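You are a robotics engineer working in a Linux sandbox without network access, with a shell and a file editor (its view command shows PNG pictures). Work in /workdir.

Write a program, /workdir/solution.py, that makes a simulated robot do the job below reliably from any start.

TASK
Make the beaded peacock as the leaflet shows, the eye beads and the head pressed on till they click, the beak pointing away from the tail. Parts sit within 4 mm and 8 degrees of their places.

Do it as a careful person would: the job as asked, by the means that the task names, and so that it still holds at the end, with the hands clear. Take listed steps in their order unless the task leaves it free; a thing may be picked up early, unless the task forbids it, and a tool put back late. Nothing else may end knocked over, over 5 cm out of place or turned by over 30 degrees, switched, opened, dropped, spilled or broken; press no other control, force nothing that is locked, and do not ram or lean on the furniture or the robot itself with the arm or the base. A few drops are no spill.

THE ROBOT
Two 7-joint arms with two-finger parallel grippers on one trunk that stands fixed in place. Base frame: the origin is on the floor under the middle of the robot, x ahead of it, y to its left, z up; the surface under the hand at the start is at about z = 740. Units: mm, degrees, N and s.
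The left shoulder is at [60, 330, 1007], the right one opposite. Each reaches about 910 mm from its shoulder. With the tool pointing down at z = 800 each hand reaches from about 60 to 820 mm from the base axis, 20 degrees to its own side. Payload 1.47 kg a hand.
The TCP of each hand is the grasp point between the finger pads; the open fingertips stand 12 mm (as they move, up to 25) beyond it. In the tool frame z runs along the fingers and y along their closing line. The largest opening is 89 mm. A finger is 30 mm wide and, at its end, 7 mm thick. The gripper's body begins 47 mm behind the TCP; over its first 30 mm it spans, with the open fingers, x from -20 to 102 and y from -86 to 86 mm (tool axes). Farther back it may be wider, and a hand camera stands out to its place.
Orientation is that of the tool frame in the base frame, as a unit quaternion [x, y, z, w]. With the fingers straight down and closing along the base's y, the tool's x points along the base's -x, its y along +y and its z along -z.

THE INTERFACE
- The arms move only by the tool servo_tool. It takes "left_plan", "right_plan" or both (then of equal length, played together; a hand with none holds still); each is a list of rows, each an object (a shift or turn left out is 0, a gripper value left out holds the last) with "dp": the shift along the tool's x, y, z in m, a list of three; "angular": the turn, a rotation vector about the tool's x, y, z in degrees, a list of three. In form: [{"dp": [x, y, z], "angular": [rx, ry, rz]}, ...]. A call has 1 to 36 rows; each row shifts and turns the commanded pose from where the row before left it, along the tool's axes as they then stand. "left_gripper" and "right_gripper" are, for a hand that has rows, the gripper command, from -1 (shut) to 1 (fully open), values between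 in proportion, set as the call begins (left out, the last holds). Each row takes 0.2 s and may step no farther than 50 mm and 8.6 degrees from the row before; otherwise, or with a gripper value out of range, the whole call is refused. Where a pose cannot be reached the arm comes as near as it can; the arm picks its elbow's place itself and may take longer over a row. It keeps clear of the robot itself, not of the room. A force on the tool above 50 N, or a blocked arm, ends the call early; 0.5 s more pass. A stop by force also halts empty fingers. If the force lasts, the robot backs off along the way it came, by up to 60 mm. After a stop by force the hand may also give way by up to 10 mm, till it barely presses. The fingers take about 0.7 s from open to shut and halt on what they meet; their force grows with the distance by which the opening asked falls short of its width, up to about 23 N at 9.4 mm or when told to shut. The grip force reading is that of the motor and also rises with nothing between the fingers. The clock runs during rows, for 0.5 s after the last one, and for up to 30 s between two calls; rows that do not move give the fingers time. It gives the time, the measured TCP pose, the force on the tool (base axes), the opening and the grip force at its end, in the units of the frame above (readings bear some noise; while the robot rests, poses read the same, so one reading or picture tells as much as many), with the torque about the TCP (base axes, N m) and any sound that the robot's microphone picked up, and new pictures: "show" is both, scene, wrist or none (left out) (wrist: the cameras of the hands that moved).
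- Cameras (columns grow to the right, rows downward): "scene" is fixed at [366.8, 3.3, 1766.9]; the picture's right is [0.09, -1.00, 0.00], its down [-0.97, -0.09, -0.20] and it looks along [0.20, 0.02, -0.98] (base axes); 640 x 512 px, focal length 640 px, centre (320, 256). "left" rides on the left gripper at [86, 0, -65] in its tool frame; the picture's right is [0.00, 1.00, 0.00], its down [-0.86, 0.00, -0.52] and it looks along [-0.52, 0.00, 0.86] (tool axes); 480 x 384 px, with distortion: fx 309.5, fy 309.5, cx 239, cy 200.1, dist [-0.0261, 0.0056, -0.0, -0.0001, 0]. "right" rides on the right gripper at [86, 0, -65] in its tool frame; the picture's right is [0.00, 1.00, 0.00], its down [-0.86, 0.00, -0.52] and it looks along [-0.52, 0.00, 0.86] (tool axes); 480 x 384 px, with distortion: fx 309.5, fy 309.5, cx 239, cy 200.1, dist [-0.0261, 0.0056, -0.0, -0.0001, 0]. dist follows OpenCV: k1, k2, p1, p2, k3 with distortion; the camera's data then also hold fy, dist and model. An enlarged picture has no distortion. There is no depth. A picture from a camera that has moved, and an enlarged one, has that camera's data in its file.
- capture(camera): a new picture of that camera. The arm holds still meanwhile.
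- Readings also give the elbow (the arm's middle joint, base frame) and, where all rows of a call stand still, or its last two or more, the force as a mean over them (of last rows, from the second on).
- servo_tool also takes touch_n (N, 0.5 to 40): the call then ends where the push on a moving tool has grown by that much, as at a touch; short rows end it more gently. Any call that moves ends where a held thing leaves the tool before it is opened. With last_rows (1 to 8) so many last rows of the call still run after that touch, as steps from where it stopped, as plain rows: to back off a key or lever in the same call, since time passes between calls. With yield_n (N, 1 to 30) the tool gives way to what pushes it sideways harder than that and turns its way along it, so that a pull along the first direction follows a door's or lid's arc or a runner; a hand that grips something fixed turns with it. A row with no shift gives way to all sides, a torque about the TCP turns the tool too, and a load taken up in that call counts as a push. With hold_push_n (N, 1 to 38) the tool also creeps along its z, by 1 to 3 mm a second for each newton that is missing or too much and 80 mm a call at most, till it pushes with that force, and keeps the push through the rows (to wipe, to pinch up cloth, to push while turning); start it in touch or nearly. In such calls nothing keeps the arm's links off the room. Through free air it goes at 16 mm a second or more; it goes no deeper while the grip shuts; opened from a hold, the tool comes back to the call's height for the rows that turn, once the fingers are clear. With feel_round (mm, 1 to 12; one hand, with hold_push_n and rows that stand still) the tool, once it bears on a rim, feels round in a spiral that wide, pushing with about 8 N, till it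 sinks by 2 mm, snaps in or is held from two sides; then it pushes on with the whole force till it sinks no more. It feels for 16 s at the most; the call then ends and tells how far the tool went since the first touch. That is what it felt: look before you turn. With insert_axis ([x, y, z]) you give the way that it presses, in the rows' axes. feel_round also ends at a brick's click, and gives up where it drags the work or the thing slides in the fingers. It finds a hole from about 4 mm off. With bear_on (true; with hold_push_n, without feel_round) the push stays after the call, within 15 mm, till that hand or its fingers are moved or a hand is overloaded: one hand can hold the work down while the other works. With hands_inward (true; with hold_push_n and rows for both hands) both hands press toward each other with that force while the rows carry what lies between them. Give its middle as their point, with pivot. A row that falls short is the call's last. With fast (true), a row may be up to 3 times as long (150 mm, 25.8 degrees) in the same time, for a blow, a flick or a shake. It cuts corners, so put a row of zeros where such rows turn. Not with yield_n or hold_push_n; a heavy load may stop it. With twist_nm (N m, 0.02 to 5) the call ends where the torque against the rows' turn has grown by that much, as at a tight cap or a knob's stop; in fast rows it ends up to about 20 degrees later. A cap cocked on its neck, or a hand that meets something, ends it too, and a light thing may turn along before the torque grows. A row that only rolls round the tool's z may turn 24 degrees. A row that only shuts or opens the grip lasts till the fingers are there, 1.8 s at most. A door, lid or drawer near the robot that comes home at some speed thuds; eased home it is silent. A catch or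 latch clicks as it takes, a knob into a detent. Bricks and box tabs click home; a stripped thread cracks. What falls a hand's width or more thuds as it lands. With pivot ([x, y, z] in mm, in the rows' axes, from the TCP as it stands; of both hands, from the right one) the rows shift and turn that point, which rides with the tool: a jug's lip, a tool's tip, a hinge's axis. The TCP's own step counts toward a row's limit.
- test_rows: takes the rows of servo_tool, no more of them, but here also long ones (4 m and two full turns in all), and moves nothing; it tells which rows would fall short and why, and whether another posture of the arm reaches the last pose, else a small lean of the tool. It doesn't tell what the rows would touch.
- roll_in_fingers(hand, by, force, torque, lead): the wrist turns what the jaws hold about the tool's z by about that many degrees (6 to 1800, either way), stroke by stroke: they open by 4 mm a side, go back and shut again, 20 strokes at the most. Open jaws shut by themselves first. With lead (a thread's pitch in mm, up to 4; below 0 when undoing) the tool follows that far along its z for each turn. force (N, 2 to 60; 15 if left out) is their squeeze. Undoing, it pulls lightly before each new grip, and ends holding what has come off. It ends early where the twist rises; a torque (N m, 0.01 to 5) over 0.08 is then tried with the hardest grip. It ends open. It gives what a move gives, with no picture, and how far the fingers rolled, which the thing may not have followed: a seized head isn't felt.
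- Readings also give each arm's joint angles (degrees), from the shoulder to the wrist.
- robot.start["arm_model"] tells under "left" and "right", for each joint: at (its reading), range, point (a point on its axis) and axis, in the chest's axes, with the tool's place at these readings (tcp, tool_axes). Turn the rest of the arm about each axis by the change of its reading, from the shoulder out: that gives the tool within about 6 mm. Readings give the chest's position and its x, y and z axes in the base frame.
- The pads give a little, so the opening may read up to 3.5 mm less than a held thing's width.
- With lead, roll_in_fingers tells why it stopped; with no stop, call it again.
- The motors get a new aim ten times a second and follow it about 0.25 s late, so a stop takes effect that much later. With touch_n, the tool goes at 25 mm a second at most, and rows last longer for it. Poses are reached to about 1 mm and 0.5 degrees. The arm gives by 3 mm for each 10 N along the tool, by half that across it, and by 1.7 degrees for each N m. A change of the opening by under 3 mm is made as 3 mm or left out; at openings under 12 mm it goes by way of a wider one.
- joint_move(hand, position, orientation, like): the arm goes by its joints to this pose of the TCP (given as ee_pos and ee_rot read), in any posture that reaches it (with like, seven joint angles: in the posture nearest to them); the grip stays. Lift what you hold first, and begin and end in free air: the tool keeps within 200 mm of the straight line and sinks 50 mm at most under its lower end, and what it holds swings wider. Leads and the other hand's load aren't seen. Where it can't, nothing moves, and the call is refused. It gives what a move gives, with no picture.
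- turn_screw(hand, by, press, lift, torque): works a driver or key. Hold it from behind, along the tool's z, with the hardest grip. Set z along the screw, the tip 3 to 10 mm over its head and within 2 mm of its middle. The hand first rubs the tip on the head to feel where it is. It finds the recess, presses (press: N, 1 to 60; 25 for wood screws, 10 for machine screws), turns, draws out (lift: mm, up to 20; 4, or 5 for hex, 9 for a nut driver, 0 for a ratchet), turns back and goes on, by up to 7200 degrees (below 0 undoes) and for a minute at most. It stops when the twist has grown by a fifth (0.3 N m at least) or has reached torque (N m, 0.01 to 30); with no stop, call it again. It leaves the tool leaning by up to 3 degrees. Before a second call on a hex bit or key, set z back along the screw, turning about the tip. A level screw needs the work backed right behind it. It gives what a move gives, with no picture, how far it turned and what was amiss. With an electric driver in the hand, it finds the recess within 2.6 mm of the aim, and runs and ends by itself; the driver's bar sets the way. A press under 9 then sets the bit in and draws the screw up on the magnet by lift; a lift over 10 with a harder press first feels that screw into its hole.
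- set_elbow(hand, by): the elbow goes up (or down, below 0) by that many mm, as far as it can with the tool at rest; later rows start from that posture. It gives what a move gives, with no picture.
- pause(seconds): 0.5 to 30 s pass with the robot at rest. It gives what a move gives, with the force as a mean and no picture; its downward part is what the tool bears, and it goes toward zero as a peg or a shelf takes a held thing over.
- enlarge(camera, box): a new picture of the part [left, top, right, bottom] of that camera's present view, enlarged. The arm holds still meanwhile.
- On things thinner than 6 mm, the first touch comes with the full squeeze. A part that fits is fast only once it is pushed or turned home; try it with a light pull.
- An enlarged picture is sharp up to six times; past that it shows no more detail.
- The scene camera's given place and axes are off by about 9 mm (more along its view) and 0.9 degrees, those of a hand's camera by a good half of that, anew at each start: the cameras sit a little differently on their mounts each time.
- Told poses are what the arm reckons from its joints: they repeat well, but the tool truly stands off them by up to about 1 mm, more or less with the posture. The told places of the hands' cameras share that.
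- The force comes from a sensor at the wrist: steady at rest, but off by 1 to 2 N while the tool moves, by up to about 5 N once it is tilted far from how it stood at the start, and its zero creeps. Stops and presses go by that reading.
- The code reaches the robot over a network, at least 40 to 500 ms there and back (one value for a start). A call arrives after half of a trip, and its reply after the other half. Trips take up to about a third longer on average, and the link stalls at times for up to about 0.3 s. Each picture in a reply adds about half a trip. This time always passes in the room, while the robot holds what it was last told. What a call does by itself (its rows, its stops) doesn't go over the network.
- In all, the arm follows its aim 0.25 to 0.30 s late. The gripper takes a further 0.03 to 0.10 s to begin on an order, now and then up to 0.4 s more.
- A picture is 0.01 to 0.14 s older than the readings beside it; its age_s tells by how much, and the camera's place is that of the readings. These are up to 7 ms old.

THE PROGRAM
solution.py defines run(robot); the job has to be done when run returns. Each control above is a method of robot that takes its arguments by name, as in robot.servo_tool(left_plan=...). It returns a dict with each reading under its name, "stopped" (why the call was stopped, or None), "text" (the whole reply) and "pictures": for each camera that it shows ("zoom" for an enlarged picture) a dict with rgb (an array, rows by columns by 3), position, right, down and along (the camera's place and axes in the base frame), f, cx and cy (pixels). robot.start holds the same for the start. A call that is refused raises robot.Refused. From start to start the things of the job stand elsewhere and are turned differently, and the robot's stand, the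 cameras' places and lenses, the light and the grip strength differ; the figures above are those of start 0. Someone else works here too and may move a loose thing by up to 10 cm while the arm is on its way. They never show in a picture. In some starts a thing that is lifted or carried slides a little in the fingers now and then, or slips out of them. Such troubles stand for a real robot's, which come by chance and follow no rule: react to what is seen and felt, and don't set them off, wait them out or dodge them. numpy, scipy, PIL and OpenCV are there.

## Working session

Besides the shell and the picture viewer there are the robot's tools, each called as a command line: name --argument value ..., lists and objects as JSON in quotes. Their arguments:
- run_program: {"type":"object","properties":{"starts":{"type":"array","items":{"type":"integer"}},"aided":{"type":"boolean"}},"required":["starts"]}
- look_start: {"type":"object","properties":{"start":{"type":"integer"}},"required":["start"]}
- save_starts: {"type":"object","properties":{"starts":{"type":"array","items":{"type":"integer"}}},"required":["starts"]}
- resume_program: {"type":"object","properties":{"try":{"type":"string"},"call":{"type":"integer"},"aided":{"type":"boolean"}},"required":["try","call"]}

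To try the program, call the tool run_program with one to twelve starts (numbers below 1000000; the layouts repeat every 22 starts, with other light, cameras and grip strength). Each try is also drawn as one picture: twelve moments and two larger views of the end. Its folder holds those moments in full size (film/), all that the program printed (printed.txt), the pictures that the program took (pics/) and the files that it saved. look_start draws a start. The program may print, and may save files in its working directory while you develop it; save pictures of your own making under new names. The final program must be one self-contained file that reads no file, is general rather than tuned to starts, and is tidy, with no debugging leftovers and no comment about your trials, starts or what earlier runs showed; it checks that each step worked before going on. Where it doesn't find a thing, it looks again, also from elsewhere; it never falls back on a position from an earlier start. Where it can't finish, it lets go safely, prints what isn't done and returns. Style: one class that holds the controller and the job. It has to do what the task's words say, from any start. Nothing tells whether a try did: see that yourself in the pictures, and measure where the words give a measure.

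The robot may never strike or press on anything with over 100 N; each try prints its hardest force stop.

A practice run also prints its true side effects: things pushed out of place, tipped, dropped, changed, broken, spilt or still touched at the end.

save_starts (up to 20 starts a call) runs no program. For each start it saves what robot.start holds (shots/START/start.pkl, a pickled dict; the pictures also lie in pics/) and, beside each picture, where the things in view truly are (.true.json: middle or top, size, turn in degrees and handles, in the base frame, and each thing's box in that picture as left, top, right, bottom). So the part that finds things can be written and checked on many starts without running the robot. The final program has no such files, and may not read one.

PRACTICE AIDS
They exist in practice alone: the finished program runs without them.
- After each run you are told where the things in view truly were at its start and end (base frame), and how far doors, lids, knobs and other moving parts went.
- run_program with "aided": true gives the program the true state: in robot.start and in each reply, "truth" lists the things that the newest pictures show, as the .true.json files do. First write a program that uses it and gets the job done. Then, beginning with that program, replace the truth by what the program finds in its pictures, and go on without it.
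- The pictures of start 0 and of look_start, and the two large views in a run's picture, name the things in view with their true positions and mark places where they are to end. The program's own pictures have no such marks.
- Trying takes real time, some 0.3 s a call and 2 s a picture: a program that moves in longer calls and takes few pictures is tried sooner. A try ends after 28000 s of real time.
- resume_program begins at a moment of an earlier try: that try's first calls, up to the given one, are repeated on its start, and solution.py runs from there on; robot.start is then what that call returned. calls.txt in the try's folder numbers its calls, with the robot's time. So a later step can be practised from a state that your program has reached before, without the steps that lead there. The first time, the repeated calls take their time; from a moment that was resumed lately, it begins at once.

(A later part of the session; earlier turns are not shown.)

```bash
cd /workdir && cat src/a_base.py src/b_init.py
```

```text
"""Assembles the beaded peacock. Units are mm, degrees and N, in the robot's base frame."""
from collections import Counter
from types import SimpleNamespace as Record

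import cv2
import numpy as np
from scipy.spatial.transform import Rotation

X, Y, Z = np.eye(3)
HANDS = ("left", "right")
OTHER = {"left": "right", "right": "left"}
TABLE = 740.0

# A part's z runs from its foot, the end that goes on first, to its top. The head's x is its beak.
# Profiles are (height, radius) pairs, each of one convex piece.
SILK = [(-17.3, 5.7), (-12, 7.7), (-7, 8.8), (-2, 9.25), (2, 9.25), (7, 8.8), (12, 7.7), (17.3, 5.7)]
PROFILES = {
    "quill": [[(-24, 5), (-23, 5.8), (-0.5, 5.8), (0.5, 5)], [(0.5, 2), (48, 2), (50, 1)],
              [(-50, 1), (-48, 2), (-24, 2)]],
    "navy": [SILK],
    "teal": [SILK],
    "eye": [[(-20.5, 7), (-14, 11.6), (-9, 13.2), (-4, 13.6), (0, 13.4), (4, 12.7), (9, 11.2), (14, 8.3),
             (17.5, 6), (20.2, 2)]],
    "body": [[(-21.3, 6), (-19, 10.9), (-16, 13.8), (-12, 16.3), (-7, 18.2), (-2.5, 18.9), (2.5, 18.9),
              (7, 18.2), (12, 16.3), (16, 13.8), (19, 10.9), (21.3, 6)]],
    "head": [[(-25, 8.7), (9, 6.4)]],
}
HEAD_BALL = ((1.9, 0, 15.6), 9.25)
HEAD_BEAK = ((10.9, 0, 14.8), 3.4, (22.8, 0, 12.6))
HEAD_CREST = ((-0.1, 0, 34.75), (-5.8, 0, 32.8), (-10.5, 0, 28.9))
# A lying head rests on its crest or on its beak; these are the beak's angles from straight up.
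HEAD_ROLLS = (-116.0, -59.0, 59.0, 116.0)
COLOUR = {"quill": "plume", "navy": "blue", "teal": "teal", "eye": "plume", "body": "blue", "head": "head",
          "plinth": "gold"}
PIECE_COLOURS = {"quill": ["plume", "gold", "gold"], "navy": ["blue"], "teal": ["teal"], "eye": ["vivid"],
                 "body": ["blue"], "head": ["blue", "blue", "gold", "teal", "teal", "teal"]}
SEED_KINDS = {"green": ("eye", "quill"), "teal": ("teal",), "blue": ("navy", "body", "head")}
NEEDED = {"quill": 5, "navy": 3, "teal": 2, "eye": 5, "body": 1, "head": 1}
FOOT = {kind: min(h for piece in pieces for h, _ in piece) for kind, pieces in PROFILES.items()}
# Where the fingers may close: heights on the part's axis, and depths behind the fingertips.
GRIP_HEIGHTS = {"quill": (26, -12), "navy": (0,), "teal": (0,), "eye": (-3,), "body": (0,), "head": (-8, -4, 0, -15)}
GRIP_DEPTHS = {"quill": (12, 6, 3), "navy": (12, 6.5, 4), "teal": (12, 6.5, 4), "eye": (15, 9, 5),
               "body": (16, 11, 7), "head": (14, 6, 3.5)}
ROLL_STEP = 15
# How to close on a part: which of those depths, how far off the pads' middle, the room to spare, and the cost.
GRIP_STYLES = ((0, 0, 10, 0.0), (1, 0, 10, 0.4), (1, 8, 10, 0.7), (1, -8, 10, 0.7), (1, 0, 5, 1.0),
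               (1, 8, 5, 1.4), (1, -8, 5, 1.4), (2, 0, 5, 2.5), (2, 10, 5, 3.0), (2, -10, 5, 3.0))

# The plinth's frame lies on the table under its middle, with y from the post toward the tail.
SLAB = np.array([85.0, 58.0, 24.5])
HUB, HUB_RADIUS, HUB_HALF = np.array([0.0, 26.0, 37.0]), 40.0, 9.0
HOLE_ANGLES = (-44, -22, 0, 22, 44)
POST, POST_TOP, POST_SEAT = np.array([0.0, -24.0, 0.0]), 89.5, 35.0
# For each kind: how far its seat lies from the hub's centre, its quill's middle or the post's foot on the table,
# how far it slides once it has entered, and the hardest push that it gets.
SEATS = {"quill": (68.6, 21.4, 12), "navy": (18.3, 49, 8), "teal": (18.3, 49, 8), "eye": (57, 13.5, 42),
         "body": (56.4, 54.5, 8), "head": (103, 11.5, 42)}
CLICKING = ("eye", "head")
# A feather is a quill with the beads that it has so far; this is how far each lies along it.
FEATHERS = ("quill navy", "quill teal", "quill navy eye", "quill teal eye")
ALONG = {"quill": 0.0, **{kind: SEATS[kind][0] for kind in ("navy", "teal", "eye")}}
# The leaflet's steps as (kind, hole in the hub); None stands for the post.
STEPS = ([("quill", slot) for slot in (0, 4, 1, 3, 2)] + [("navy", slot) for slot in (0, 4, 2)]
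         + [("teal", slot) for slot in (1, 3)] + [("eye", slot) for slot in (0, 4, 1, 3, 2)]
         + [("body", None), ("head", None)])

# The boards: half their size, where their pegs stand, and the blocks on them.
BOARD_HEIGHT = 9.0
BOARDS = {
    "quill board": Record(half=np.array([83.0, 108.0]), pegs=[(-40, 42.5 * i) for i in range(-2, 3)],
                          blocks=[(np.array([39.0, -100, 0]), np.array([65.0, 100, 27]))], side=(60, 560)),
    "bead board": Record(half=np.array([83.0, 93.0]), blocks=[], side=(-500, 0),
                         pegs=[(51, 60), (51, 0), (51, -60), (-2, 60), (-2, 0), (-54.5, 30)]),
}
LEAFLET_HALF, LEAFLET_LEAN = 207.0, 30.0
# The table stands in a corner of the room: where that lies from between the boards, and the nearest that it can be.
CORNER, NEAREST_CORNER = np.array([410.0, -685.0, 0]), np.array([940.0, -520.0, TABLE])

PATIENCE = 15
TALLEST = 112.0
LIFT = 50.0
HOVER = 12.0
COMB = 28.0
OPEN_AIR = 24.0
HAND_BALLS = np.array([[0, 0, -5, 60], [0, -40, -65, 60], [0, 40, -65, 60], [0, 0, -130, 70], [80, 0, -90, 45]], float)

CAMERA_PLACE = np.array([86.0, 0.0, -65.0])
CAMERA_AXES = np.array([[0, -0.8557, -0.5174], [1, 0, 0], [0, -0.5174, 0.8557]])


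def unit(v):
    v = np.asarray(v, float)
    return v / np.maximum(np.linalg.norm(v, axis=-1, keepdims=True), 1e-9)


def length(v):
    return np.linalg.norm(v, axis=-1)


def turn(axis, degrees=1.0):
    """The rotation by `degrees` times the length of `axis`; both may be stacks."""
    vector = np.asarray(axis, float) * np.radians(degrees)[..., None]
    return Rotation.from_rotvec(vector.reshape(-1, 3)).as_matrix().reshape(vector.shape + (3,))


def turn_vector(R):
    """The rotation vectors of rotation matrices, in degrees."""
    return np.degrees(Rotation.from_matrix(R.reshape(-1, 3, 3)).as_rotvec()).reshape(R.shape[:-1])


def angle(a, b):
    return np.degrees(np.arccos(np.clip((unit(a) * unit(b)).sum(-1), -1, 1)))


def angle_about(axis, a, b):
    """The signed angle from a to b, seen along a unit axis."""
    return np.degrees(np.arctan2((np.cross(a, b) * axis).sum(-1),
                                 (a * b).sum(-1) - (a * axis).sum(-1) * (b * axis).sum(-1)))


def frame(z, x=X):
    """Axes with the given z, and with x as near to the given one as it can be."""
    z = unit(z)
    x = np.asarray(x, float) + [1e-5, 2e-5, 3e-5]
    x = unit(x - z * (x * z).sum(-1, keepdims=True))
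    return np.stack(np.broadcast_arrays(x, np.cross(z, x), z), -1)


def apply(R, v):
    return (R @ np.asarray(v, float)[..., None])[..., 0]


def ring(centre, axis, radius, count=32):
    t = np.linspace(0, 2 * np.pi, count, endpoint=False)
    return np.asarray(centre, float) + radius * np.c_[np.cos(t), np.sin(t)] @ frame(axis)[:, :2].T


def lathe(profile, count=32):
    return np.vstack([ring(h * Z, Z, r, count) for h, r in profile])


def ball(centre, radius, count=24):
    t = np.linspace(0, np.pi, count // 2 + 1)
    return centre + lathe(zip(radius * np.cos(t), radius * np.sin(t)), count)


def string(start, end, radius, step=4.0):
    """A row of balls (x, y, z, radius) from start to end."""
    points = np.linspace(start, end, int(length(np.subtract(end, start)) / step) + 2)
    return np.c_[points, np.full(len(points), radius)]


def filling(kind):
    """Balls that fill a part, in its own frame."""
    if kind in FEATHERS:
        return np.vstack([filling(name) + [0, 0, ALONG[name], 0] for name in kind.split()])
    if kind == "quill":
        return np.vstack([string(-48 * Z, 48 * Z, 2, 3), string(-20 * Z, -4 * Z, 6, 3)])
    heights, radii = np.array(PROFILES[kind][0], float).T
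    fine = np.linspace(heights[0], heights[-1], 80)
    at = np.arange(heights[0] + 3, heights[-1] - 2, 3.0)
    inner = np.hypot(at[:, None] - fine, np.interp(fine, heights, radii)).min(1)
    ends = np.minimum(at - heights[0], heights[-1] - at) + 1.5
    balls = [np.c_[np.outer(at, Z), np.minimum(inner, ends)]]
    if kind == "head":
        balls += [np.r_[HEAD_BALL], string(HEAD_BEAK[0], HEAD_BEAK[2], 2.2, 3)]
        balls += [string(HEAD_BALL[0], tip, 2) for tip in HEAD_CREST]
    return np.vstack(balls)


FILLING = {kind: filling(kind) for kind in [*PROFILES, *FEATHERS]}
FILLING["plinth body"] = FILLING["body"] + np.r_[POST + SEATS["body"][0] * Z, 0]
PLINTH_BALLS = np.vstack(
    [np.r_[HUB + turn(Y, float(a)) @ Z * radius + y * Y, 5.2] for radius, step in ((35, 8), (26, 16), (16, 26))
     for a in range(-104, 105, step) for y in (-4.2, 4.2)]
    + [string(POST + 25 * Z, POST + (POST_TOP - 2) * Z, 2, 3), np.r_[POST + 27 * Z, 8]])


def placed(balls, p, R):
    return np.concatenate([p[..., None, :] + balls[:, :3] @ np.swapaxes(R, -1, -2),
                           np.broadcast_to(balls[:, 3:], p.shape[:-1] + (len(balls), 1))], -1)


def fingertip(opening):
    """How far the fingertips stand beyond the TCP."""
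    return 25.5 - 13 * (opening / 89) ** 3


def hand_boxes(opening):
    """The gripper as boxes in the tool frame, mirrored in y; indexed by box, low or high, and axis."""
    t, w = fingertip(opening), opening / 2
    boxes = [
        [(-15.5, w, t - 40), (15.5, w + 7, t)],
        [(-9, w + 6, t - 46), (9, w + 13.5, t - 9)],
        [(-15, w + 2, -47), (15, w + 21, t - 39)],
        [(-8, w + 15, -60), (8, w + 37, t - 51)],
        [(-9, 40, -92), (9, 55 + 0.78 * w, -34 - 0.54 * w)],
        [(-29, -54, -85), (29, 54, -44)],
        [(-40, -52, -185), (40, 52, -85)],
        [(-59, -20, -123), (-30, 20, -79)],
        [(70, -16, -102), (113, 16, -61)],
        [(30, -9, -128), (80, 9, -88)],
    ]
    return np.float32(boxes)


def box_gap(points, low, high):
    """The signed distance of points from a box."""
    x, y, z = (np.maximum(low[i] - points[..., i], points[..., i] - high[i]) for i in range(3))
    outside = np.sqrt(np.maximum(x, 0) ** 2 + np.maximum(y, 0) ** 2 + np.maximum(z, 0) ** 2)
    return outside + np.minimum(np.maximum(np.maximum(x, y), z), 0)


def corners(low, high):
    return np.array([[x, y, z] for x in (low[0], high[0]) for y in (low[1], high[1]) for z in (low[2], high[2])])


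def hand_gap(points, opening):
    """The signed distance of points, given in the tool frame, from the gripper."""
    mirrored = np.concatenate([points[..., :1], abs(points[..., 1:2]), points[..., 2:]], -1)
    return np.min([box_gap(mirrored, low, high) for low, high in hand_boxes(opening)], 0)


def pieces_of(kind):
    """The convex pieces of a part, as clouds of surface points."""
    pieces = [lathe(profile, 16 if kind == "quill" else 32) for profile in PROFILES[kind]]
    if kind == "head":
        root, radius, tip = HEAD_BEAK
        along = np.subtract(tip, root)
        pieces += [ball(*HEAD_BALL), np.vstack([ring(root, along, radius, 12), ring(tip, along, 0.4, 12)])]
        pieces += [ball(centre, 2.0, 12) for centre in HEAD_CREST]
    return pieces


def resting_height(kind, R):
    """The height of a part's middle when it rests on the table, turned by R."""
    return TABLE - (np.vstack(pieces_of(kind)) @ R[2]).min()


def grasp_table(kind):
    """All ways to hold a part: the tool's pose (p, R) in the part's frame, the width and a cost.

    Grasps of one family differ only by a turn about the axis of a round part."""
    skin = [lathe(zip(np.linspace(piece[0][0], piece[-1][0], 50), np.interp(
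        np.linspace(piece[0][0], piece[-1][0], 50), *np.array(piece, float).T)), 24) for piece in PROFILES[kind]]
    skin = np.vstack(skin + pieces_of(kind))
    rolls = np.arange(0, 360, ROLL_STEP)
    rows = []
    for height in GRIP_HEIGHTS[kind]:
        for rank, aside, spare, price in GRIP_STYLES:
            depth = GRIP_DEPTHS[kind][rank]
            for slant in range(-120, 121, 15):
                for group in (rolls[:, None] if kind == "head" else [rolls]):
                    R = turn(Z, group) @ turn(Y, 180.0 + slant)
                    x, y, z = ((skin - height * Z) @ R[0] + aside * X).T
                    pad = (abs(x) < 15.5) & (z < depth) & (z > depth - 40)
                    width = np.ptp(y[pad])
                    behind = (abs(x) < 16) & (z <= depth - 40)
                    if (abs(y[pad].max() + y[pad].min()) > 1 or (kind == "quill" and height > 0 and width > 5)
                            or (abs(y[behind]) > width / 2 + 2).any() or (z < depth - 66).any()):
                        continue
                    p = height * Z - R @ (aside, 0, fingertip(width) - depth)
                    cost = price + 0.6 * (abs(slant) > 100) + 0.2 * (abs(slant) < 10) + 1.5 * (height < -10)
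                    values = len(rows), height, width, max(round(width + spare), 13), cost
                    rows.append([p, R] + [np.full(len(p), value) for value in values])
    names = "p", "R", "family", "height", "width", "opening", "cost"
    return Record(**{name: np.concatenate(column) for name, column in zip(names, zip(*rows))})


class Peacock:
    """The controller and the job."""

    class Setback(Exception):
        """A step did not work out and has to be tried afresh."""

    def __init__(self, robot):
        self.robot, self.now = robot, robot.start
        self.arms = {hand: self.read_arm(hand) for hand in HANDS}
        for hand, y in zip(HANDS, (420, -360)):
            p, R = np.array([430.0, y, 1030]), frame(X - 2 * Z, X)
            self.arms[hand].home = Record(p=p, R=R, q=self.inverse(hand, p[None], R[None])[0][0])
        self.aim = {hand: self.pose(hand) for hand in HANDS}
        self.mounts = {hand: (CAMERA_PLACE, CAMERA_AXES) for hand in HANDS}
        self.held = {hand: None for hand in HANDS}
        self.grasps = {kind: grasp_table(kind) for kind in PROFILES}
        self.greys, self.heard, self.bad_poses = {}, "", []
        self.calibrated, self.up_to_date, self.headroom = False, False, TALLEST
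        self.parts, self.boards, self.plinth, self.leaflet = [], [], None, None
        self.corner, self.cloth = NEAREST_CORNER, np.zeros((0, 4))

    def read_arm(self, hand):
        """The arm's geometry in the base frame, with joint ranges that leave some room."""
        model = self.now["arm_model"][hand]
        origin, chest = np.array(self.now["chest position"]), np.array(self.now["chest axes"])
        low, high = np.array(model["range"]).T
        tool = np.array(model["tool_axes"]) @ chest
        return Record(at=np.array(model["at"]), points=origin + np.array(model["point"]) @ chest,
                      axes=unit(np.array(model["axis"]) @ chest), tcp=origin + np.array(model["tcp"]) @ chest,
                      tool=frame(tool[2], tool[0]),
                      low=np.maximum(low + 4, [-120, -100, -150, 38, -155, -80, -180]),
                      high=np.minimum(high - 4, [120, 110, 150, 170, 155, 120, 180]))
```

```bash
cd /workdir && cat src/a_sight.py src/f_see.py
```

```text
# -------------------------------------------------------------------- pictures

def shape_of(kind):
    """What a camera sees of a thing: convex solids, and flat outlines that face one way."""
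    def solid(points, colour):
        return Record(points=points, colour=colour, facing=None)

    def flat(points, colour, facing):
        return Record(points=points, colour=colour, facing=facing)

    if kind == "plinth":
        arc = np.vstack([HUB + HUB_RADIUS * turn(Y, np.linspace(-90, 90, 46)) @ Z,
                         [[side * HUB_RADIUS, HUB[1], SLAB[2]] for side in (-1, 1)]])
        return [solid(np.vstack([arc - HUB_HALF * Y, arc + HUB_HALF * Y]), "gold"),
                solid(POST + lathe([(POST_SEAT, 2), (POST_TOP - 2, 2), (POST_TOP, 1)], 16), "gold"),
                solid(POST + lathe([(SLAB[2], 12), (SLAB[2] + 2, 12)]), "gold"),
                flat(corners(-SLAB, SLAB)[1::2], "pale", Z)]
    if kind == "plinth body":
        bead = shape_of("body")[0]
        return shape_of("plinth") + [solid(bead.points + POST + SEATS["body"][0] * Z, bead.colour)]
    if kind in FEATHERS:
        return [solid(piece.points + ALONG[name] * Z, piece.colour) for name in kind.split()
                for piece in shape_of(name) if piece.facing is None]
    if kind in BOARDS:
        half = np.r_[BOARDS[kind].half - 3, BOARD_HEIGHT]
        return [flat(corners(-half, half)[1::2], "no wood", Z)]
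    shape = [solid(points, colour) for points, colour in zip(pieces_of(kind), PIECE_COLOURS[kind])]
    if kind != "quill":
        ways = [-Z] if kind in ("eye", "head") else [-Z, Z]
        shape += [flat(ring(way * (-FOOT[kind] - 0.5), Z, 2.9, 16), "dark", way) for way in ways]
    return shape


SHAPES = {kind: shape_of(kind) for kind in [*FILLING, *BOARDS, "plinth"]}


def colour_maps(image):
    """How much each pixel has of each colour, from 0 to 255, in a picture where the table is (1, 1, 1)."""
    hue, _, value = cv2.split(cv2.cvtColor(image, cv2.COLOR_RGB2HSV))
    vivid = (value - image.min(2)) / (value + 0.12)

    def band(x, low, high, soft):
        return np.clip(np.minimum(x - low, high - x) / soft + 0.5, 0, 1)

    strong = band(vivid, 0.23, 9, 0.16)
    warm = hue + 60 * np.maximum(vivid - 0.48, 0)
    maps = {"gold": strong * band(warm, 32, 75, 5), "green": strong * band(hue, 65, 160, 8),
            "teal": strong * band(hue, 160, 200, 8), "blue": strong * band(hue, 223, 262, 6),
            "cloth": strong * band(hue, 200, 223, 6),
            "wood": band(warm, 4, 31, 5) * band(vivid, 0.14, 9, 0.12), "pale": image.min(2) * 1.2 - 0.8}
    maps["plume"] = strong * np.maximum(band(warm, 32, 160, 5), 0.8 * band(hue, 150, 262, 8))
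    maps["head"] = np.maximum(maps["blue"], np.maximum(maps["gold"], maps["teal"]))
    maps["vivid"] = strong * (band(warm, 32, 205, 5) + band(hue, 223, 262, 6))
    maps["no wood"], maps["dark"] = 1 - maps["wood"], 1.25 - 1.3 * np.sqrt(value)
    return {name: (255 * np.clip(m, 0, 1)).astype(np.uint8) for name, m in maps.items()}


def project(view, points):
    """The pixels of points in a view, and how many mm a pixel spans at each."""
    local = (points - view.eye) @ view.axes
    span = np.maximum(local[..., 2], 1) / view.f
    return local[..., :2] / span[..., None] + view.centre, span


def sight_line(view, pixel):
    return view.axes @ np.r_[(pixel - view.centre) / view.f, 1]


def in_picture(view, pixels, margin=0):
    return ((pixels >= margin) & (pixels <= np.array(view.image.shape[1::-1]) - 1 - margin)).all(-1)


def sample(image, pixels):
    return cv2.remap(image, np.asarray(pixels, np.float32), None, cv2.INTER_LINEAR)


def paint(canvas, pixels, value):
    cv2.fillConvexPoly(canvas, cv2.convexHull((pixels * 8).astype(np.int32)), value, shift=3)


def silhouette(view, kind, p, R):
    """The pixels of each solid of a thing."""
    return [project(view, p + piece.points @ R.T)[0] for piece in SHAPES[kind] if piece.facing is None]


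def hand_blocks(p, R, opening):
    """A gripper as boxes (p, R, low corner, high corner), a little larger than life."""
    return [(p, R * [1, side, 1], low - 1.4, high + 1.4) for low, high in hand_boxes(opening) for side in (1, -1)]


def hidden(eye, points, world):
    """Which points lie behind a ball or a box of the world."""
    distance, ways = length(points - eye)[:, None], unit(points - eye)
    centres = world.balls[:, :3] - eye
    along = ways @ centres.T
    chord = np.maximum(world.balls[:, 3] - 0.6, 0) ** 2 - (centres ** 2).sum(1) + along ** 2
    behind = ((chord > 0) & (along > 0) & (along - np.sqrt(abs(chord)) < distance - 1.2)).any(1)
    p, R, low, high = (np.array(column, float) for column in zip(*world.boxes))
    origin = (eye - p)[:, None] @ R
    steps = (np.stack([low + 0.6, high - 0.6])[:, :, None] - origin) / (ways @ R + 1e-9)
    enter, leave = steps.min(0).max(2), steps.max(0).min(2)
    return behind | ((enter < leave) & (enter > 0) & (enter < distance.T)).any(0)


def outline(view, thing):
    """Points spread along the outline of a thing's pieces, their outward normals in the picture, and the pieces."""
    found = [(np.zeros((0, 3)), np.zeros((0, 2)), np.zeros(0, int))]
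    for index, piece in enumerate(SHAPES[thing.kind]):
        points = thing.p + piece.points @ thing.R.T
        if piece.facing is not None and angle(thing.R @ piece.facing, view.eye - points[0]) > (
                55 if piece.colour == "dark" else 80):
            continue
        pixels, span = project(view, points)
        if span.min() * view.f < 20:
            continue
        hull = cv2.convexHull(pixels.astype(np.float32), returnPoints=False)[:, 0]
        hull = np.r_[hull, hull[0]]
        sides = np.diff(pixels[hull], axis=0)
        run = np.r_[0, np.cumsum(length(sides))]
        step = max(2.5, 1.2 / span.mean(), run[-1] / 160)
        at = np.arange(step / 2, run[-1], step)
        side = np.searchsorted(run, at) - 1
        spread = np.column_stack([np.interp(at, run, column) for column in points[hull].T])
        found.append((spread, unit(sides[side])[:, ::-1] * [1, -1], np.full(len(at), index)))
    return [np.concatenate(column) for column in zip(*found)]


def find_edges(view, pixels, normals, colours, reach):
    """Along each normal, the offset in pixels of the edge that has its colour inside, and that edge's strength.

    The points first vote for a common shift, so that stray edges do not draw them apart."""
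    offsets = np.arange(-np.ceil(reach) - 3, np.ceil(reach) + 3.1, 0.5)
    line = pixels[:, None] + offsets[:, None] * normals[:, None]
    profile = sample(view.image, line)
    share = np.zeros(line.shape[:2])
    for name in set(colours):
        share[colours == name] = sample(view.maps[name], line[colours == name]) / 255
    contrast = length(profile[:, 6:-2] - profile[:, 2:-6])
    polarity = np.clip(1.6 * (share[:, :-8] - share[:, 8:]), 0, 1)
    strength = contrast / (contrast + 0.08) * polarity * in_picture(view, line[:, 4:-4], 3)
    offsets = offsets[4:-4]
    shifts = np.stack(np.meshgrid(*[np.linspace(-reach, reach, 15)] * 2), -1).reshape(-1, 2)
    shifts = shifts[length(shifts) <= reach]
    rows = np.arange(len(pixels))
    votes = strength[rows, np.round((shifts @ normals.T - offsets[0]) * 2).astype(int)].sum(1)
    expected = normals @ shifts[np.argmax(votes * (1 - 0.25 * (length(shifts) / reach) ** 2))]
    before, here, after = contrast[:, :-2], contrast[:, 1:-1], contrast[:, 2:]
    strength = strength[:, 1:-1] * (here >= before) * (here > after)
    near = np.exp(-0.5 * ((offsets[1:-1] - expected[:, None]) / max(reach / 3, 1.5)) ** 2)
    best = rows, np.argmax(strength * near, 1)
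    fine = 0.25 * (before[best] - after[best]) / np.minimum(before[best] - 2 * here[best] + after[best], -1e-6)
    return offsets[1:-1][best[1]] + np.clip(fine, -0.3, 0.3), strength[best] * (near[best] > 0.05)


def rest_turns(kind):
    """The ways in which a thing can stand or lie."""
    def spun(R, step, span=360):
        return turn(Z, np.arange(0, span, step, dtype=float)) @ R

    if kind == "plinth":
        return spun(np.eye(3), 8)
    if kind == "head":
        return np.vstack([spun(np.eye(3), 30)] + [spun(frame(X, Z) @ turn(Z, roll), 15) for roll in HEAD_ROLLS])
    lying = spun(frame(X, Z), 7.5 if kind == "quill" else 15, 360 if kind in ("quill", "eye") else 180)
    return np.vstack([np.eye(3)[None], lying])


def floor_under(points, boxes, margin=0.0):
    """The height above the table of what a thing at each point would rest on."""
    heights = [np.where(box_gap((points - p) @ R * [1, 1, 0], low * [1, 1, 0] - 99 * Z, high + 99 * Z) < margin, high[2], 0)
               for p, R, low, high in boxes if R[2, 2] > 0.99 and high[2] < 50]
    return np.max(heights + [0 * points[..., 0]], 0)


def match(views, kind, eye, way, boxes=()):
    """The resting pose near a line of sight whose silhouettes cover the most of a thing's colour and the least
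    of any other: (area gained, share of the silhouette that it makes, p, R). Explained pixels count for nothing."""
    turns, cloud = rest_turns(kind), np.vstack([piece.points for piece in SHAPES[kind] if piece.facing is None])
    if kind == "plinth":
        cell, reach, rests, levels = 2.5, 28, np.zeros(len(turns)), np.zeros(1)
    else:
        cell, reach = 1.4, {"quill": 16, "head": 20}.get(kind, 10)
        rests, levels = -(cloud @ turns[:, 2].T).min(0), np.array([0, BOARD_HEIGHT, SLAB[2]])
    size = int(length(cloud).max() / cell) + 2
    centres = eye + way * ((TABLE + rests[:, None] + levels)[..., None] - eye[2]) / way[2]
    grid = np.stack(np.meshgrid(*[cell * np.arange(-reach, reach + 1)] * 2, [0]), -1).reshape(-1, 3)
    gain, seen = np.zeros(centres.shape[:2] + (len(grid),), np.float32), []
    half, middle = size + reach + 10, centres[:, 0].mean(0)
    for view in views:
        pixel, span = project(view, middle)
        span /= cell
        if not in_picture(view, pixel, -size / span / 2):
            continue
        window = pixel + np.stack(np.meshgrid(*[np.arange(-half, half + 1)] * 2), -1) / span
        free = sample(view.free, window) / np.float32(255)
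        evidence = free * (sample(view.maps[COLOUR[kind]], window) / np.float32(127.5) - 1)
        spots = np.float32((project(view, centres)[0] - pixel) * span + half)
        around = np.float32((project(view, middle + grid)[0] - pixel) * span)
        stamps = np.zeros((len(turns), 2 * size + 1, 2 * size + 1), np.uint8)
        for i, R in enumerate(turns):
            origin, scale = project(view, centres[i, 0])
            for pixels in silhouette(view, kind, centres[i, 0], R):
                paint(stamps[i], (pixels - origin) * scale / cell + size, 1)
            response = cv2.filter2D(evidence, -1, stamps[i].astype(np.float32), borderType=cv2.BORDER_CONSTANT)
            gain[i] += sample(response, spots[i][:, None] + around)
        seen.append((free, stamps, spots, around))
    best = gain.argmax(2)
    places, gain = centres + grid[best], gain.max(2)
    low, high = (floor_under(places, boxes, margin) for margin in (-4, 16))
    if kind == "quill":
        low, high = np.minimum(low, BOARD_HEIGHT), np.minimum(high, SLAB[2])
        high[0] = np.minimum(high[0], BOARD_HEIGHT)
    gain -= abs(gain) * np.where((levels < low) | (levels > high), 0.6, 0.06 * (levels != floor_under(places, boxes)))
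    i, level = np.unravel_index(gain.argmax(), gain.shape)
    area = sum(sample(free, (spots[i, level] + around[best[i, level]] + np.argwhere(stamps[i])[:, ::-1] - size)[None]).sum()
               for free, stamps, spots, around in seen)
    return gain.max(), gain.max() / max(area, 1), places[i, level], turns[i]


def deepest_spot(views, colour):
    """The middle of the thickest unexplained patch of a colour: (radius in mm, view, pixel)."""
    spots = []
    for view in views:
        mask = cv2.morphologyEx(view.maps[colour], cv2.MORPH_CLOSE, np.ones((5, 5), np.uint8))
        depth = cv2.distanceTransform(((mask > 110) & (view.seeds > 0)).astype(np.uint8), cv2.DIST_L2, 5)
        _, radius, _, pixel = cv2.minMaxLoc(depth)
        pixel = np.array(pixel, float)
        spots.append((radius * (TABLE + 20 - view.eye[2]) / sight_line(view, pixel)[2] / view.f, view, pixel))
    return max(spots, key=lambda spot: spot[0])


def chart(views, colour, height):
    """A grid on a level plane, and by how much each of its points has more of a colour than most."""
    xs, ys = np.arange(300, 1000, 2.0), np.arange(-700, 760, 2.0)
    plane = np.stack(np.meshgrid(xs, ys, [TABLE + height]), -1)[:, :, 0]
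    total, count = np.zeros((2, len(ys), len(xs)), np.float32)
    for view in views:
        pixels = project(view, plane)[0]
        clear = sample(view.clear, pixels) / 255
        total += clear * sample(view.maps[colour], pixels)
        count += clear
    mosaic = total / np.maximum(count, 0.5)
    return plane, (mosaic - np.median(mosaic[count > 0.5])) * (count > 0.5)


def find_flat(views, colour, height, strokes, x_range, y_range):
    """The pose, roughly square to the robot, at which weighted strokes cover the most of a colour on a level plane."""
    plane, mosaic = chart(views, colour, height)
    allowed = (plane[..., :2] > (x_range[0], y_range[0])).all(-1) & (plane[..., :2] < (x_range[1], y_range[1])).all(-1)
    options = []
    for R in turn(Z, np.arange(-20, 21, 2.0)):
        stamp = np.zeros((241, 241), np.float32)
        for start, end, width, weight in strokes:
            ends = [tuple(np.round(((R[:2, :2] @ point) / 2 + 120) * 8).astype(int)) for point in (start, end)]
            cv2.line(stamp, *ends, weight, width // 2, shift=3)
        response = np.where(allowed, cv2.filter2D(mosaic, -1, stamp, borderType=cv2.BORDER_CONSTANT), -np.inf)
        best = np.unravel_index(response.argmax(), response.shape)
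        options.append((response[best], plane[best] - height * Z, R))
    return max(options, key=lambda option: option[0])[1:]

    # ---------------------------------------------------------------- seeing

    def look(self, hand, target=None, size=None):
        """A view from a hand's camera: all of it, or enlarged to be `size` high about the target."""
        box = np.array([0, 0, 480, 384])
        if target is not None:
            eye, axes = self.camera(hand, *self.pose(hand))
            pixel, span = project(Record(eye=eye, axes=axes, f=310.0, centre=np.array([240, 196])), target)
            half = np.array([5, 4]) * int(np.clip(size / span / 8, 10, 48))
            middle = np.clip(pixel.round().astype(int), half, box[2:] - half)
            box = np.r_[middle - half, middle + half]
        picture = self.robot.enlarge(camera=hand, box=box.tolist())["pictures"]["zoom"]
        view = self.develop(hand, picture, {side: (*self.pose(side), self.opening(side)) for side in HANDS})
        for side in HANDS:
            for pixels in silhouette(view, self.held[side].kind, *self.carried(side)) if self.held[side] else []:
                paint(view.clear, pixels.mean(0) + 1.3 * (pixels - pixels.mean(0)), 0)
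        return view

    def develop(self, hand, picture, grippers):
        """Makes a view of a picture. A camera's first picture is mostly table, and sets its white balance."""
        image = cv2.GaussianBlur(picture["rgb"].astype(np.float32), (0, 0), 0.7)
        image /= self.greys.setdefault(hand, np.median(image[:250].reshape(-1, 3), 0))
        view = Record(hand=hand, tool=grippers[hand][:2], image=image, maps=colour_maps(image), f=picture["f"],
                      centre=np.array([picture["cx"], picture["cy"]]), clear=np.full(image.shape[:2], 255, np.uint8),
                      blocks=[block for gripper in grippers.values() for block in hand_blocks(*gripper)])
        view.eye, view.axes = self.camera(hand, *view.tool)
        for p, R, low, high in view.blocks:
            pixels, span = project(view, p + corners(low - 3, high + 3) @ R.T)
            if span.min() * view.f > 15:
                paint(view.clear, pixels, 0)
        return view

    @staticmethod
    def expect(thing, shift, twist, pivot=None, axes=np.eye(3)):
        """Sets how far a thing may be off its present pose: mm along the axes, and degrees about them."""
        spread = np.r_[np.broadcast_to(shift, 3), np.radians(np.broadcast_to(twist, 3))]
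        thing.prior = Record(p=thing.p, R=thing.R, pivot=thing.p if pivot is None else pivot, axes=axes, spread=spread,
                             reach=1.5 + 2.5 * np.max(shift) + 0.9 * np.max(twist))

    def fit(self, views, things, reaches, calibrate=False, without=()):
        """Moves things till their outlines lie on the edges in the views, searching within each reach in turn.

        Each view may shift a little, as the arm stands off its told pose; with `calibrate` the cameras' mounts
        move too. Each thing gets the counts of its outline's points that each view shows and that it confirms."""
        first_view, first_mount = 6 * len(things), 6 * len(things) + 3 * len(views)
        loose = np.tile([6, 6, 8, 0.012, 0.012, 0.012], 2) if calibrate else np.full(12, 1e-6)
        nudges = [0.5 if calibrate else 0.3 + length(view.eye - things[0].p) / 500 for view in views]
        spread = np.concatenate([thing.prior.spread for thing in things] + [np.repeat(nudges, 3), loose])
        state, mounts = np.zeros(len(spread)), dict(self.mounts)
        for i, thing in enumerate(things):
            prior, twist = thing.prior, thing.R @ thing.prior.R.T
            moved = thing.p - prior.pivot - twist @ (prior.p - prior.pivot)
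            state[6 * i:6 * i + 6] = np.r_[moved @ prior.axes, np.radians(turn_vector(twist)) @ prior.axes]
        for reach in reaches:
            world = self.obstacles([*things, *without])
            world.balls = np.vstack([world.balls[world.balls[:, 3] > 1]] + [
                placed(FILLING[thing.kind], thing.p, thing.R) for thing in things if thing.kind in FILLING])
            boxes = [box for box in world.boxes if box[3][2] < 50]
            blocks = []
            for k, view in enumerate(views):
                view.eye, view.axes = self.camera(view.hand, *view.tool)
                view.eye = view.eye + state[first_view + 3 * k:][:3]
                for i, thing in enumerate(things):
                    points, normals, offsets, noise, strength = self.edges_of(
                        view, thing, Record(balls=world.balls, boxes=boxes + view.blocks), min(reach, thing.prior.reach))
                    J = np.zeros((len(points), len(state)))
                    lever = points - thing.prior.pivot - thing.prior.axes @ state[6 * i:][:3]
                    J[:, 6 * i:6 * i + 6] = np.c_[normals @ thing.prior.axes, np.cross(lever, normals) @ thing.prior.axes]
                    J[:, first_view + 3 * k:][:, :3] = -normals
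                    J[:, first_mount + 6 * HANDS.index(view.hand):][:, :6] = -np.c_[
                        normals @ view.axes, np.cross(points - view.eye, normals) @ view.axes]
                    blocks.append((J, offsets, noise, strength, np.full(len(points), i * len(views) + k)))
            J, offsets, noise, strength, owner = (np.concatenate(column) for column in zip(*blocks))
            error = np.zeros(len(J))
            for _ in range(6):
                weight = strength / (1 + (error / np.maximum(noise, reach / 6)) ** 2) ** 2 / (2 * noise) ** 2
                normal = J.T @ (weight[:, None] * J) + np.diag(spread ** -2)
                step = np.linalg.solve(normal, J.T @ (weight * offsets) - state / spread ** 2)
                error = offsets - J @ step
            state += step
            for i, thing in enumerate(things):
                prior, (shift, twist) = thing.prior, state[6 * i:6 * i + 6].reshape(2, 3) @ thing.prior.axes.T
                twist = turn(np.degrees(twist))
                thing.p, thing.R = prior.pivot + shift + twist @ (prior.p - prior.pivot), twist @ prior.R
            for hand, (shift, twist) in zip(HANDS, state[first_mount:].reshape(2, 2, 3)):
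                place, axes = mounts[hand]
                self.mounts[hand] = place + axes @ shift, axes @ turn(np.degrees(twist))
        agrees = (strength > 0) & (abs(error) < 2.5 * noise)
        shown, confirmed = (np.bincount(owner, w, len(things) * len(views)).reshape(len(things), -1) for w in (None, agrees))
        root = np.linalg.cholesky(np.linalg.inv(normal))
        for i, thing in enumerate(things):
            thing.shown, thing.confirmed, thing.spread = shown[i], confirmed[i], root[6 * i:6 * i + 6]
        for view in views:
            view.eye, view.axes = self.camera(view.hand, *view.tool)

    @staticmethod
    def edges_of(view, thing, world, reach):
        """The visible points of a thing's outline, with the way that each can be measured, and the offset,
        noise and strength of the edge found there."""
        points, normals, pieces = outline(view, thing)
        pixels, span = project(view, points)
        keep = in_picture(view, pixels, 5)
        if keep.any():
            keep[keep] = ~hidden(view.eye, points[keep], world)
        points, normals, pieces, pixels, span = (a[keep] for a in (points, normals, pieces, pixels, span))
        if not len(points):
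            return points, points, span, span, span
        colours = np.array([piece.colour for piece in SHAPES[thing.kind]])[pieces]
        offsets, strength = find_edges(view, pixels, normals, colours, max(reach / span.mean(), 1.5))
        ways = np.c_[normals, -(normals * (pixels - view.centre)).sum(1) / view.f] @ view.axes.T
        noise = np.hypot(0.35 * span, np.where(colours == "dark", 0.4, 0.15))
        return points, ways, offsets * span, noise, np.where(strength > 0.15, strength, 0)

    @staticmethod
    def agreement(thing, views=slice(None)):
        """The share of a fitted thing's visible outline that the views confirm."""
        return thing.confirmed[views].sum() / max(thing.shown[views].sum(), 12)

    @staticmethod
    def explain(views, thing):
        """Takes a thing's pixels out of the search for others."""
        for view in views:
            cover = np.zeros_like(view.free)
            for pixels in silhouette(view, thing.kind, thing.p, thing.R):
                paint(cover, pixels, 1)
            view.free[cover > 0] = 0
            view.seeds[cv2.dilate(cover, np.ones((5, 5), np.uint8)) > 0] = 0

    def begin_search(self, views):
        """Opens the views to a search, but for the grippers and the leaflet."""
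        for view in views:
            view.free = view.clear.copy()
            if self.leaflet:
                sheet = corners([0, -LEAFLET_HALF, 4], [0, LEAFLET_HALF, 150]) @ turn(Y, LEAFLET_LEAN).T
                pixels, span = project(view, self.leaflet.p + sheet @ self.leaflet.R.T)
                if span.min() * view.f > 15:
                    paint(view.free, pixels, 0)
            view.seeds = view.free * (view.axes[2, 2] < -0.6)

    def find_plinth(self, views):
        """The plinth's rough pose, by its gold hub and post, or None."""
        self.begin_search(views)
        for view in views:
            view.free[(view.maps["vivid"] > 110) & (view.maps["gold"] < 110)] = 0
        options = [(0, 0, None, None)]
        for _ in range(4):
            radius, view, pixel = deepest_spot(views, "gold")
            if radius < 4 or max(option[1] for option in options) > 0.5:
                break
            options.append(match(views, "plinth", view.eye, sight_line(view, pixel)))
            cv2.circle(view.seeds, pixel.astype(int), 40, 0, -1)
        _, share, p, R = max(options, key=lambda option: option[0])
        return Record(kind="plinth", p=p, R=R) if share > 0.15 else None

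    def find_furniture(self, views):
        """Finds the leaflet by its pale foot, the boards by their wooden rims, and the cloth by its colour."""
        ends = np.array([[0, -LEAFLET_HALF + 10], [0, LEAFLET_HALF - 10]])
        p, R = find_flat(views, "pale", 1, [(*(ends + [x, 0]), 16, weight) for x, weight in ((9, 1), (-9, -1))],
                         (740, 930), (-250, 300))
        self.leaflet, self.boards = Record(p=p, R=R), []
        for kind, model in BOARDS.items():
            strokes = []
            for inset, width, weight in ((9, 6, -0.5), (1.5, 4, 1)):
                rim = corners(np.r_[inset - model.half, 0], np.r_[model.half - inset, 0])[[0, 2, 6, 4, 0], :2]
                strokes += [(a, b, width, weight) for a, b in zip(rim, rim[1:])]
            strokes += [(low[:2] + 13, high[:2] - 13, 26, 0.2) for low, high in model.blocks]
            p, R = find_flat(views, "wood", BOARD_HEIGHT, strokes, (420, 820), model.side)
            board = Record(kind=kind, p=p, R=R)
            self.expect(board, (5, 5, 0.1), (0.1, 0.1, 3))
            self.fit(views, [board], (4, 2, 1.5))
            self.boards.append(board)
        self.corner = np.mean([board.p for board in self.boards], 0) * [1, 1, 0] + CORNER + TABLE * Z
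        plane, cloth = chart(views, "cloth", 15)
        folds = plane[::10, ::10][cv2.blur(cloth, (15, 15))[::10, ::10] > 130]
        self.cloth = np.c_[folds, np.full(len(folds), 22)]

    def find_parts(self, views):
        """Adds the loose parts that the views show and that are not yet known, thickest first."""
        self.begin_search(views)
        for thing in [self.plinth] + [part for part in self.parts if part.state != "held"]:
            self.explain(views, thing)
        boxes = self.obstacles().boxes
        for _ in range(45):
            radius, view, pixel = deepest_spot(views, "vivid")
            if radius < 3.5 or not self.missing():
                return
            disc = np.zeros_like(view.seeds)
            cv2.circle(disc, pixel.astype(int), int(radius * view.f / (view.eye[2] - TABLE)) + 2, 1, -1)
            view.seeds[disc > 0] = 0
            shares = {name: view.maps[name][disc > 0].mean() for name in ("green", "teal", "blue")}
            colour = "green" if shares["green"] > 30 else max(shares, key=shares.get)
            options = [match(views, kind, view.eye, sight_line(view, pixel), boxes) + (kind,)
                       for kind in SEED_KINDS[colour] if 0.35 < radius / FILLING[kind][:, 3].max() < 2]
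            if not options:
                continue
            _, share, p, R, kind = max(options, key=lambda option: option[0])
            if share > 0.2 and kind in self.missing():
                part = Record(kind=kind, p=p, R=R, state="loose", views=views, rests=0)
                if self.refine(part, views) > 0.4:
                    self.parts.append(part)
                    self.explain(views, part)

    def missing(self):
        return [kind for kind, count in NEEDED.items() if sum(part.kind == kind for part in self.parts) < count]

    def refine(self, part, views):
        """Fits a resting part in each way that it can lie there; gives the share of its outline that is confirmed."""
        axis, trials = part.R[:, 2], []
        if axis[2] > 0.9:
            guesses = [(part.R, 0.7, (3, 3, 15) if part.kind == "quill" else (1.5, 1.5, 15))]
        else:
            turns = [part.R]
            if part.kind == "head":
                turns += [frame(axis, Z) @ turn(Z, roll) for roll in HEAD_ROLLS]
            if part.kind in ("eye", "head", "quill"):
                turns += [turn(Z, 180.0) @ R for R in turns]
            guesses = [(R, 1.0, (5, 1.5 if part.kind == "head" else 6, 10)) for R in turns]
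        for R, rise, twists in guesses + [(None, 4, 20)]:
            best = max(trials, key=self.agreement, default=part)
            if trials and self.agreement(best) > (0.5 if R is None else 0.8):
                break
            trial = Record(kind=part.kind, p=part.p, R=best.R if R is None else R)
            self.expect(trial, (3, 3, rise), twists, axes=frame(Z, axis))
            self.fit(views, [trial], (5, 3, 2, 1.5, 1.2) if R is not None else (9, 7, 5, 3, 2, 1.5), without=[part])
            trials.append(trial)
        vars(part).update(vars(max(trials, key=self.agreement)))
        return self.agreement(part)
```

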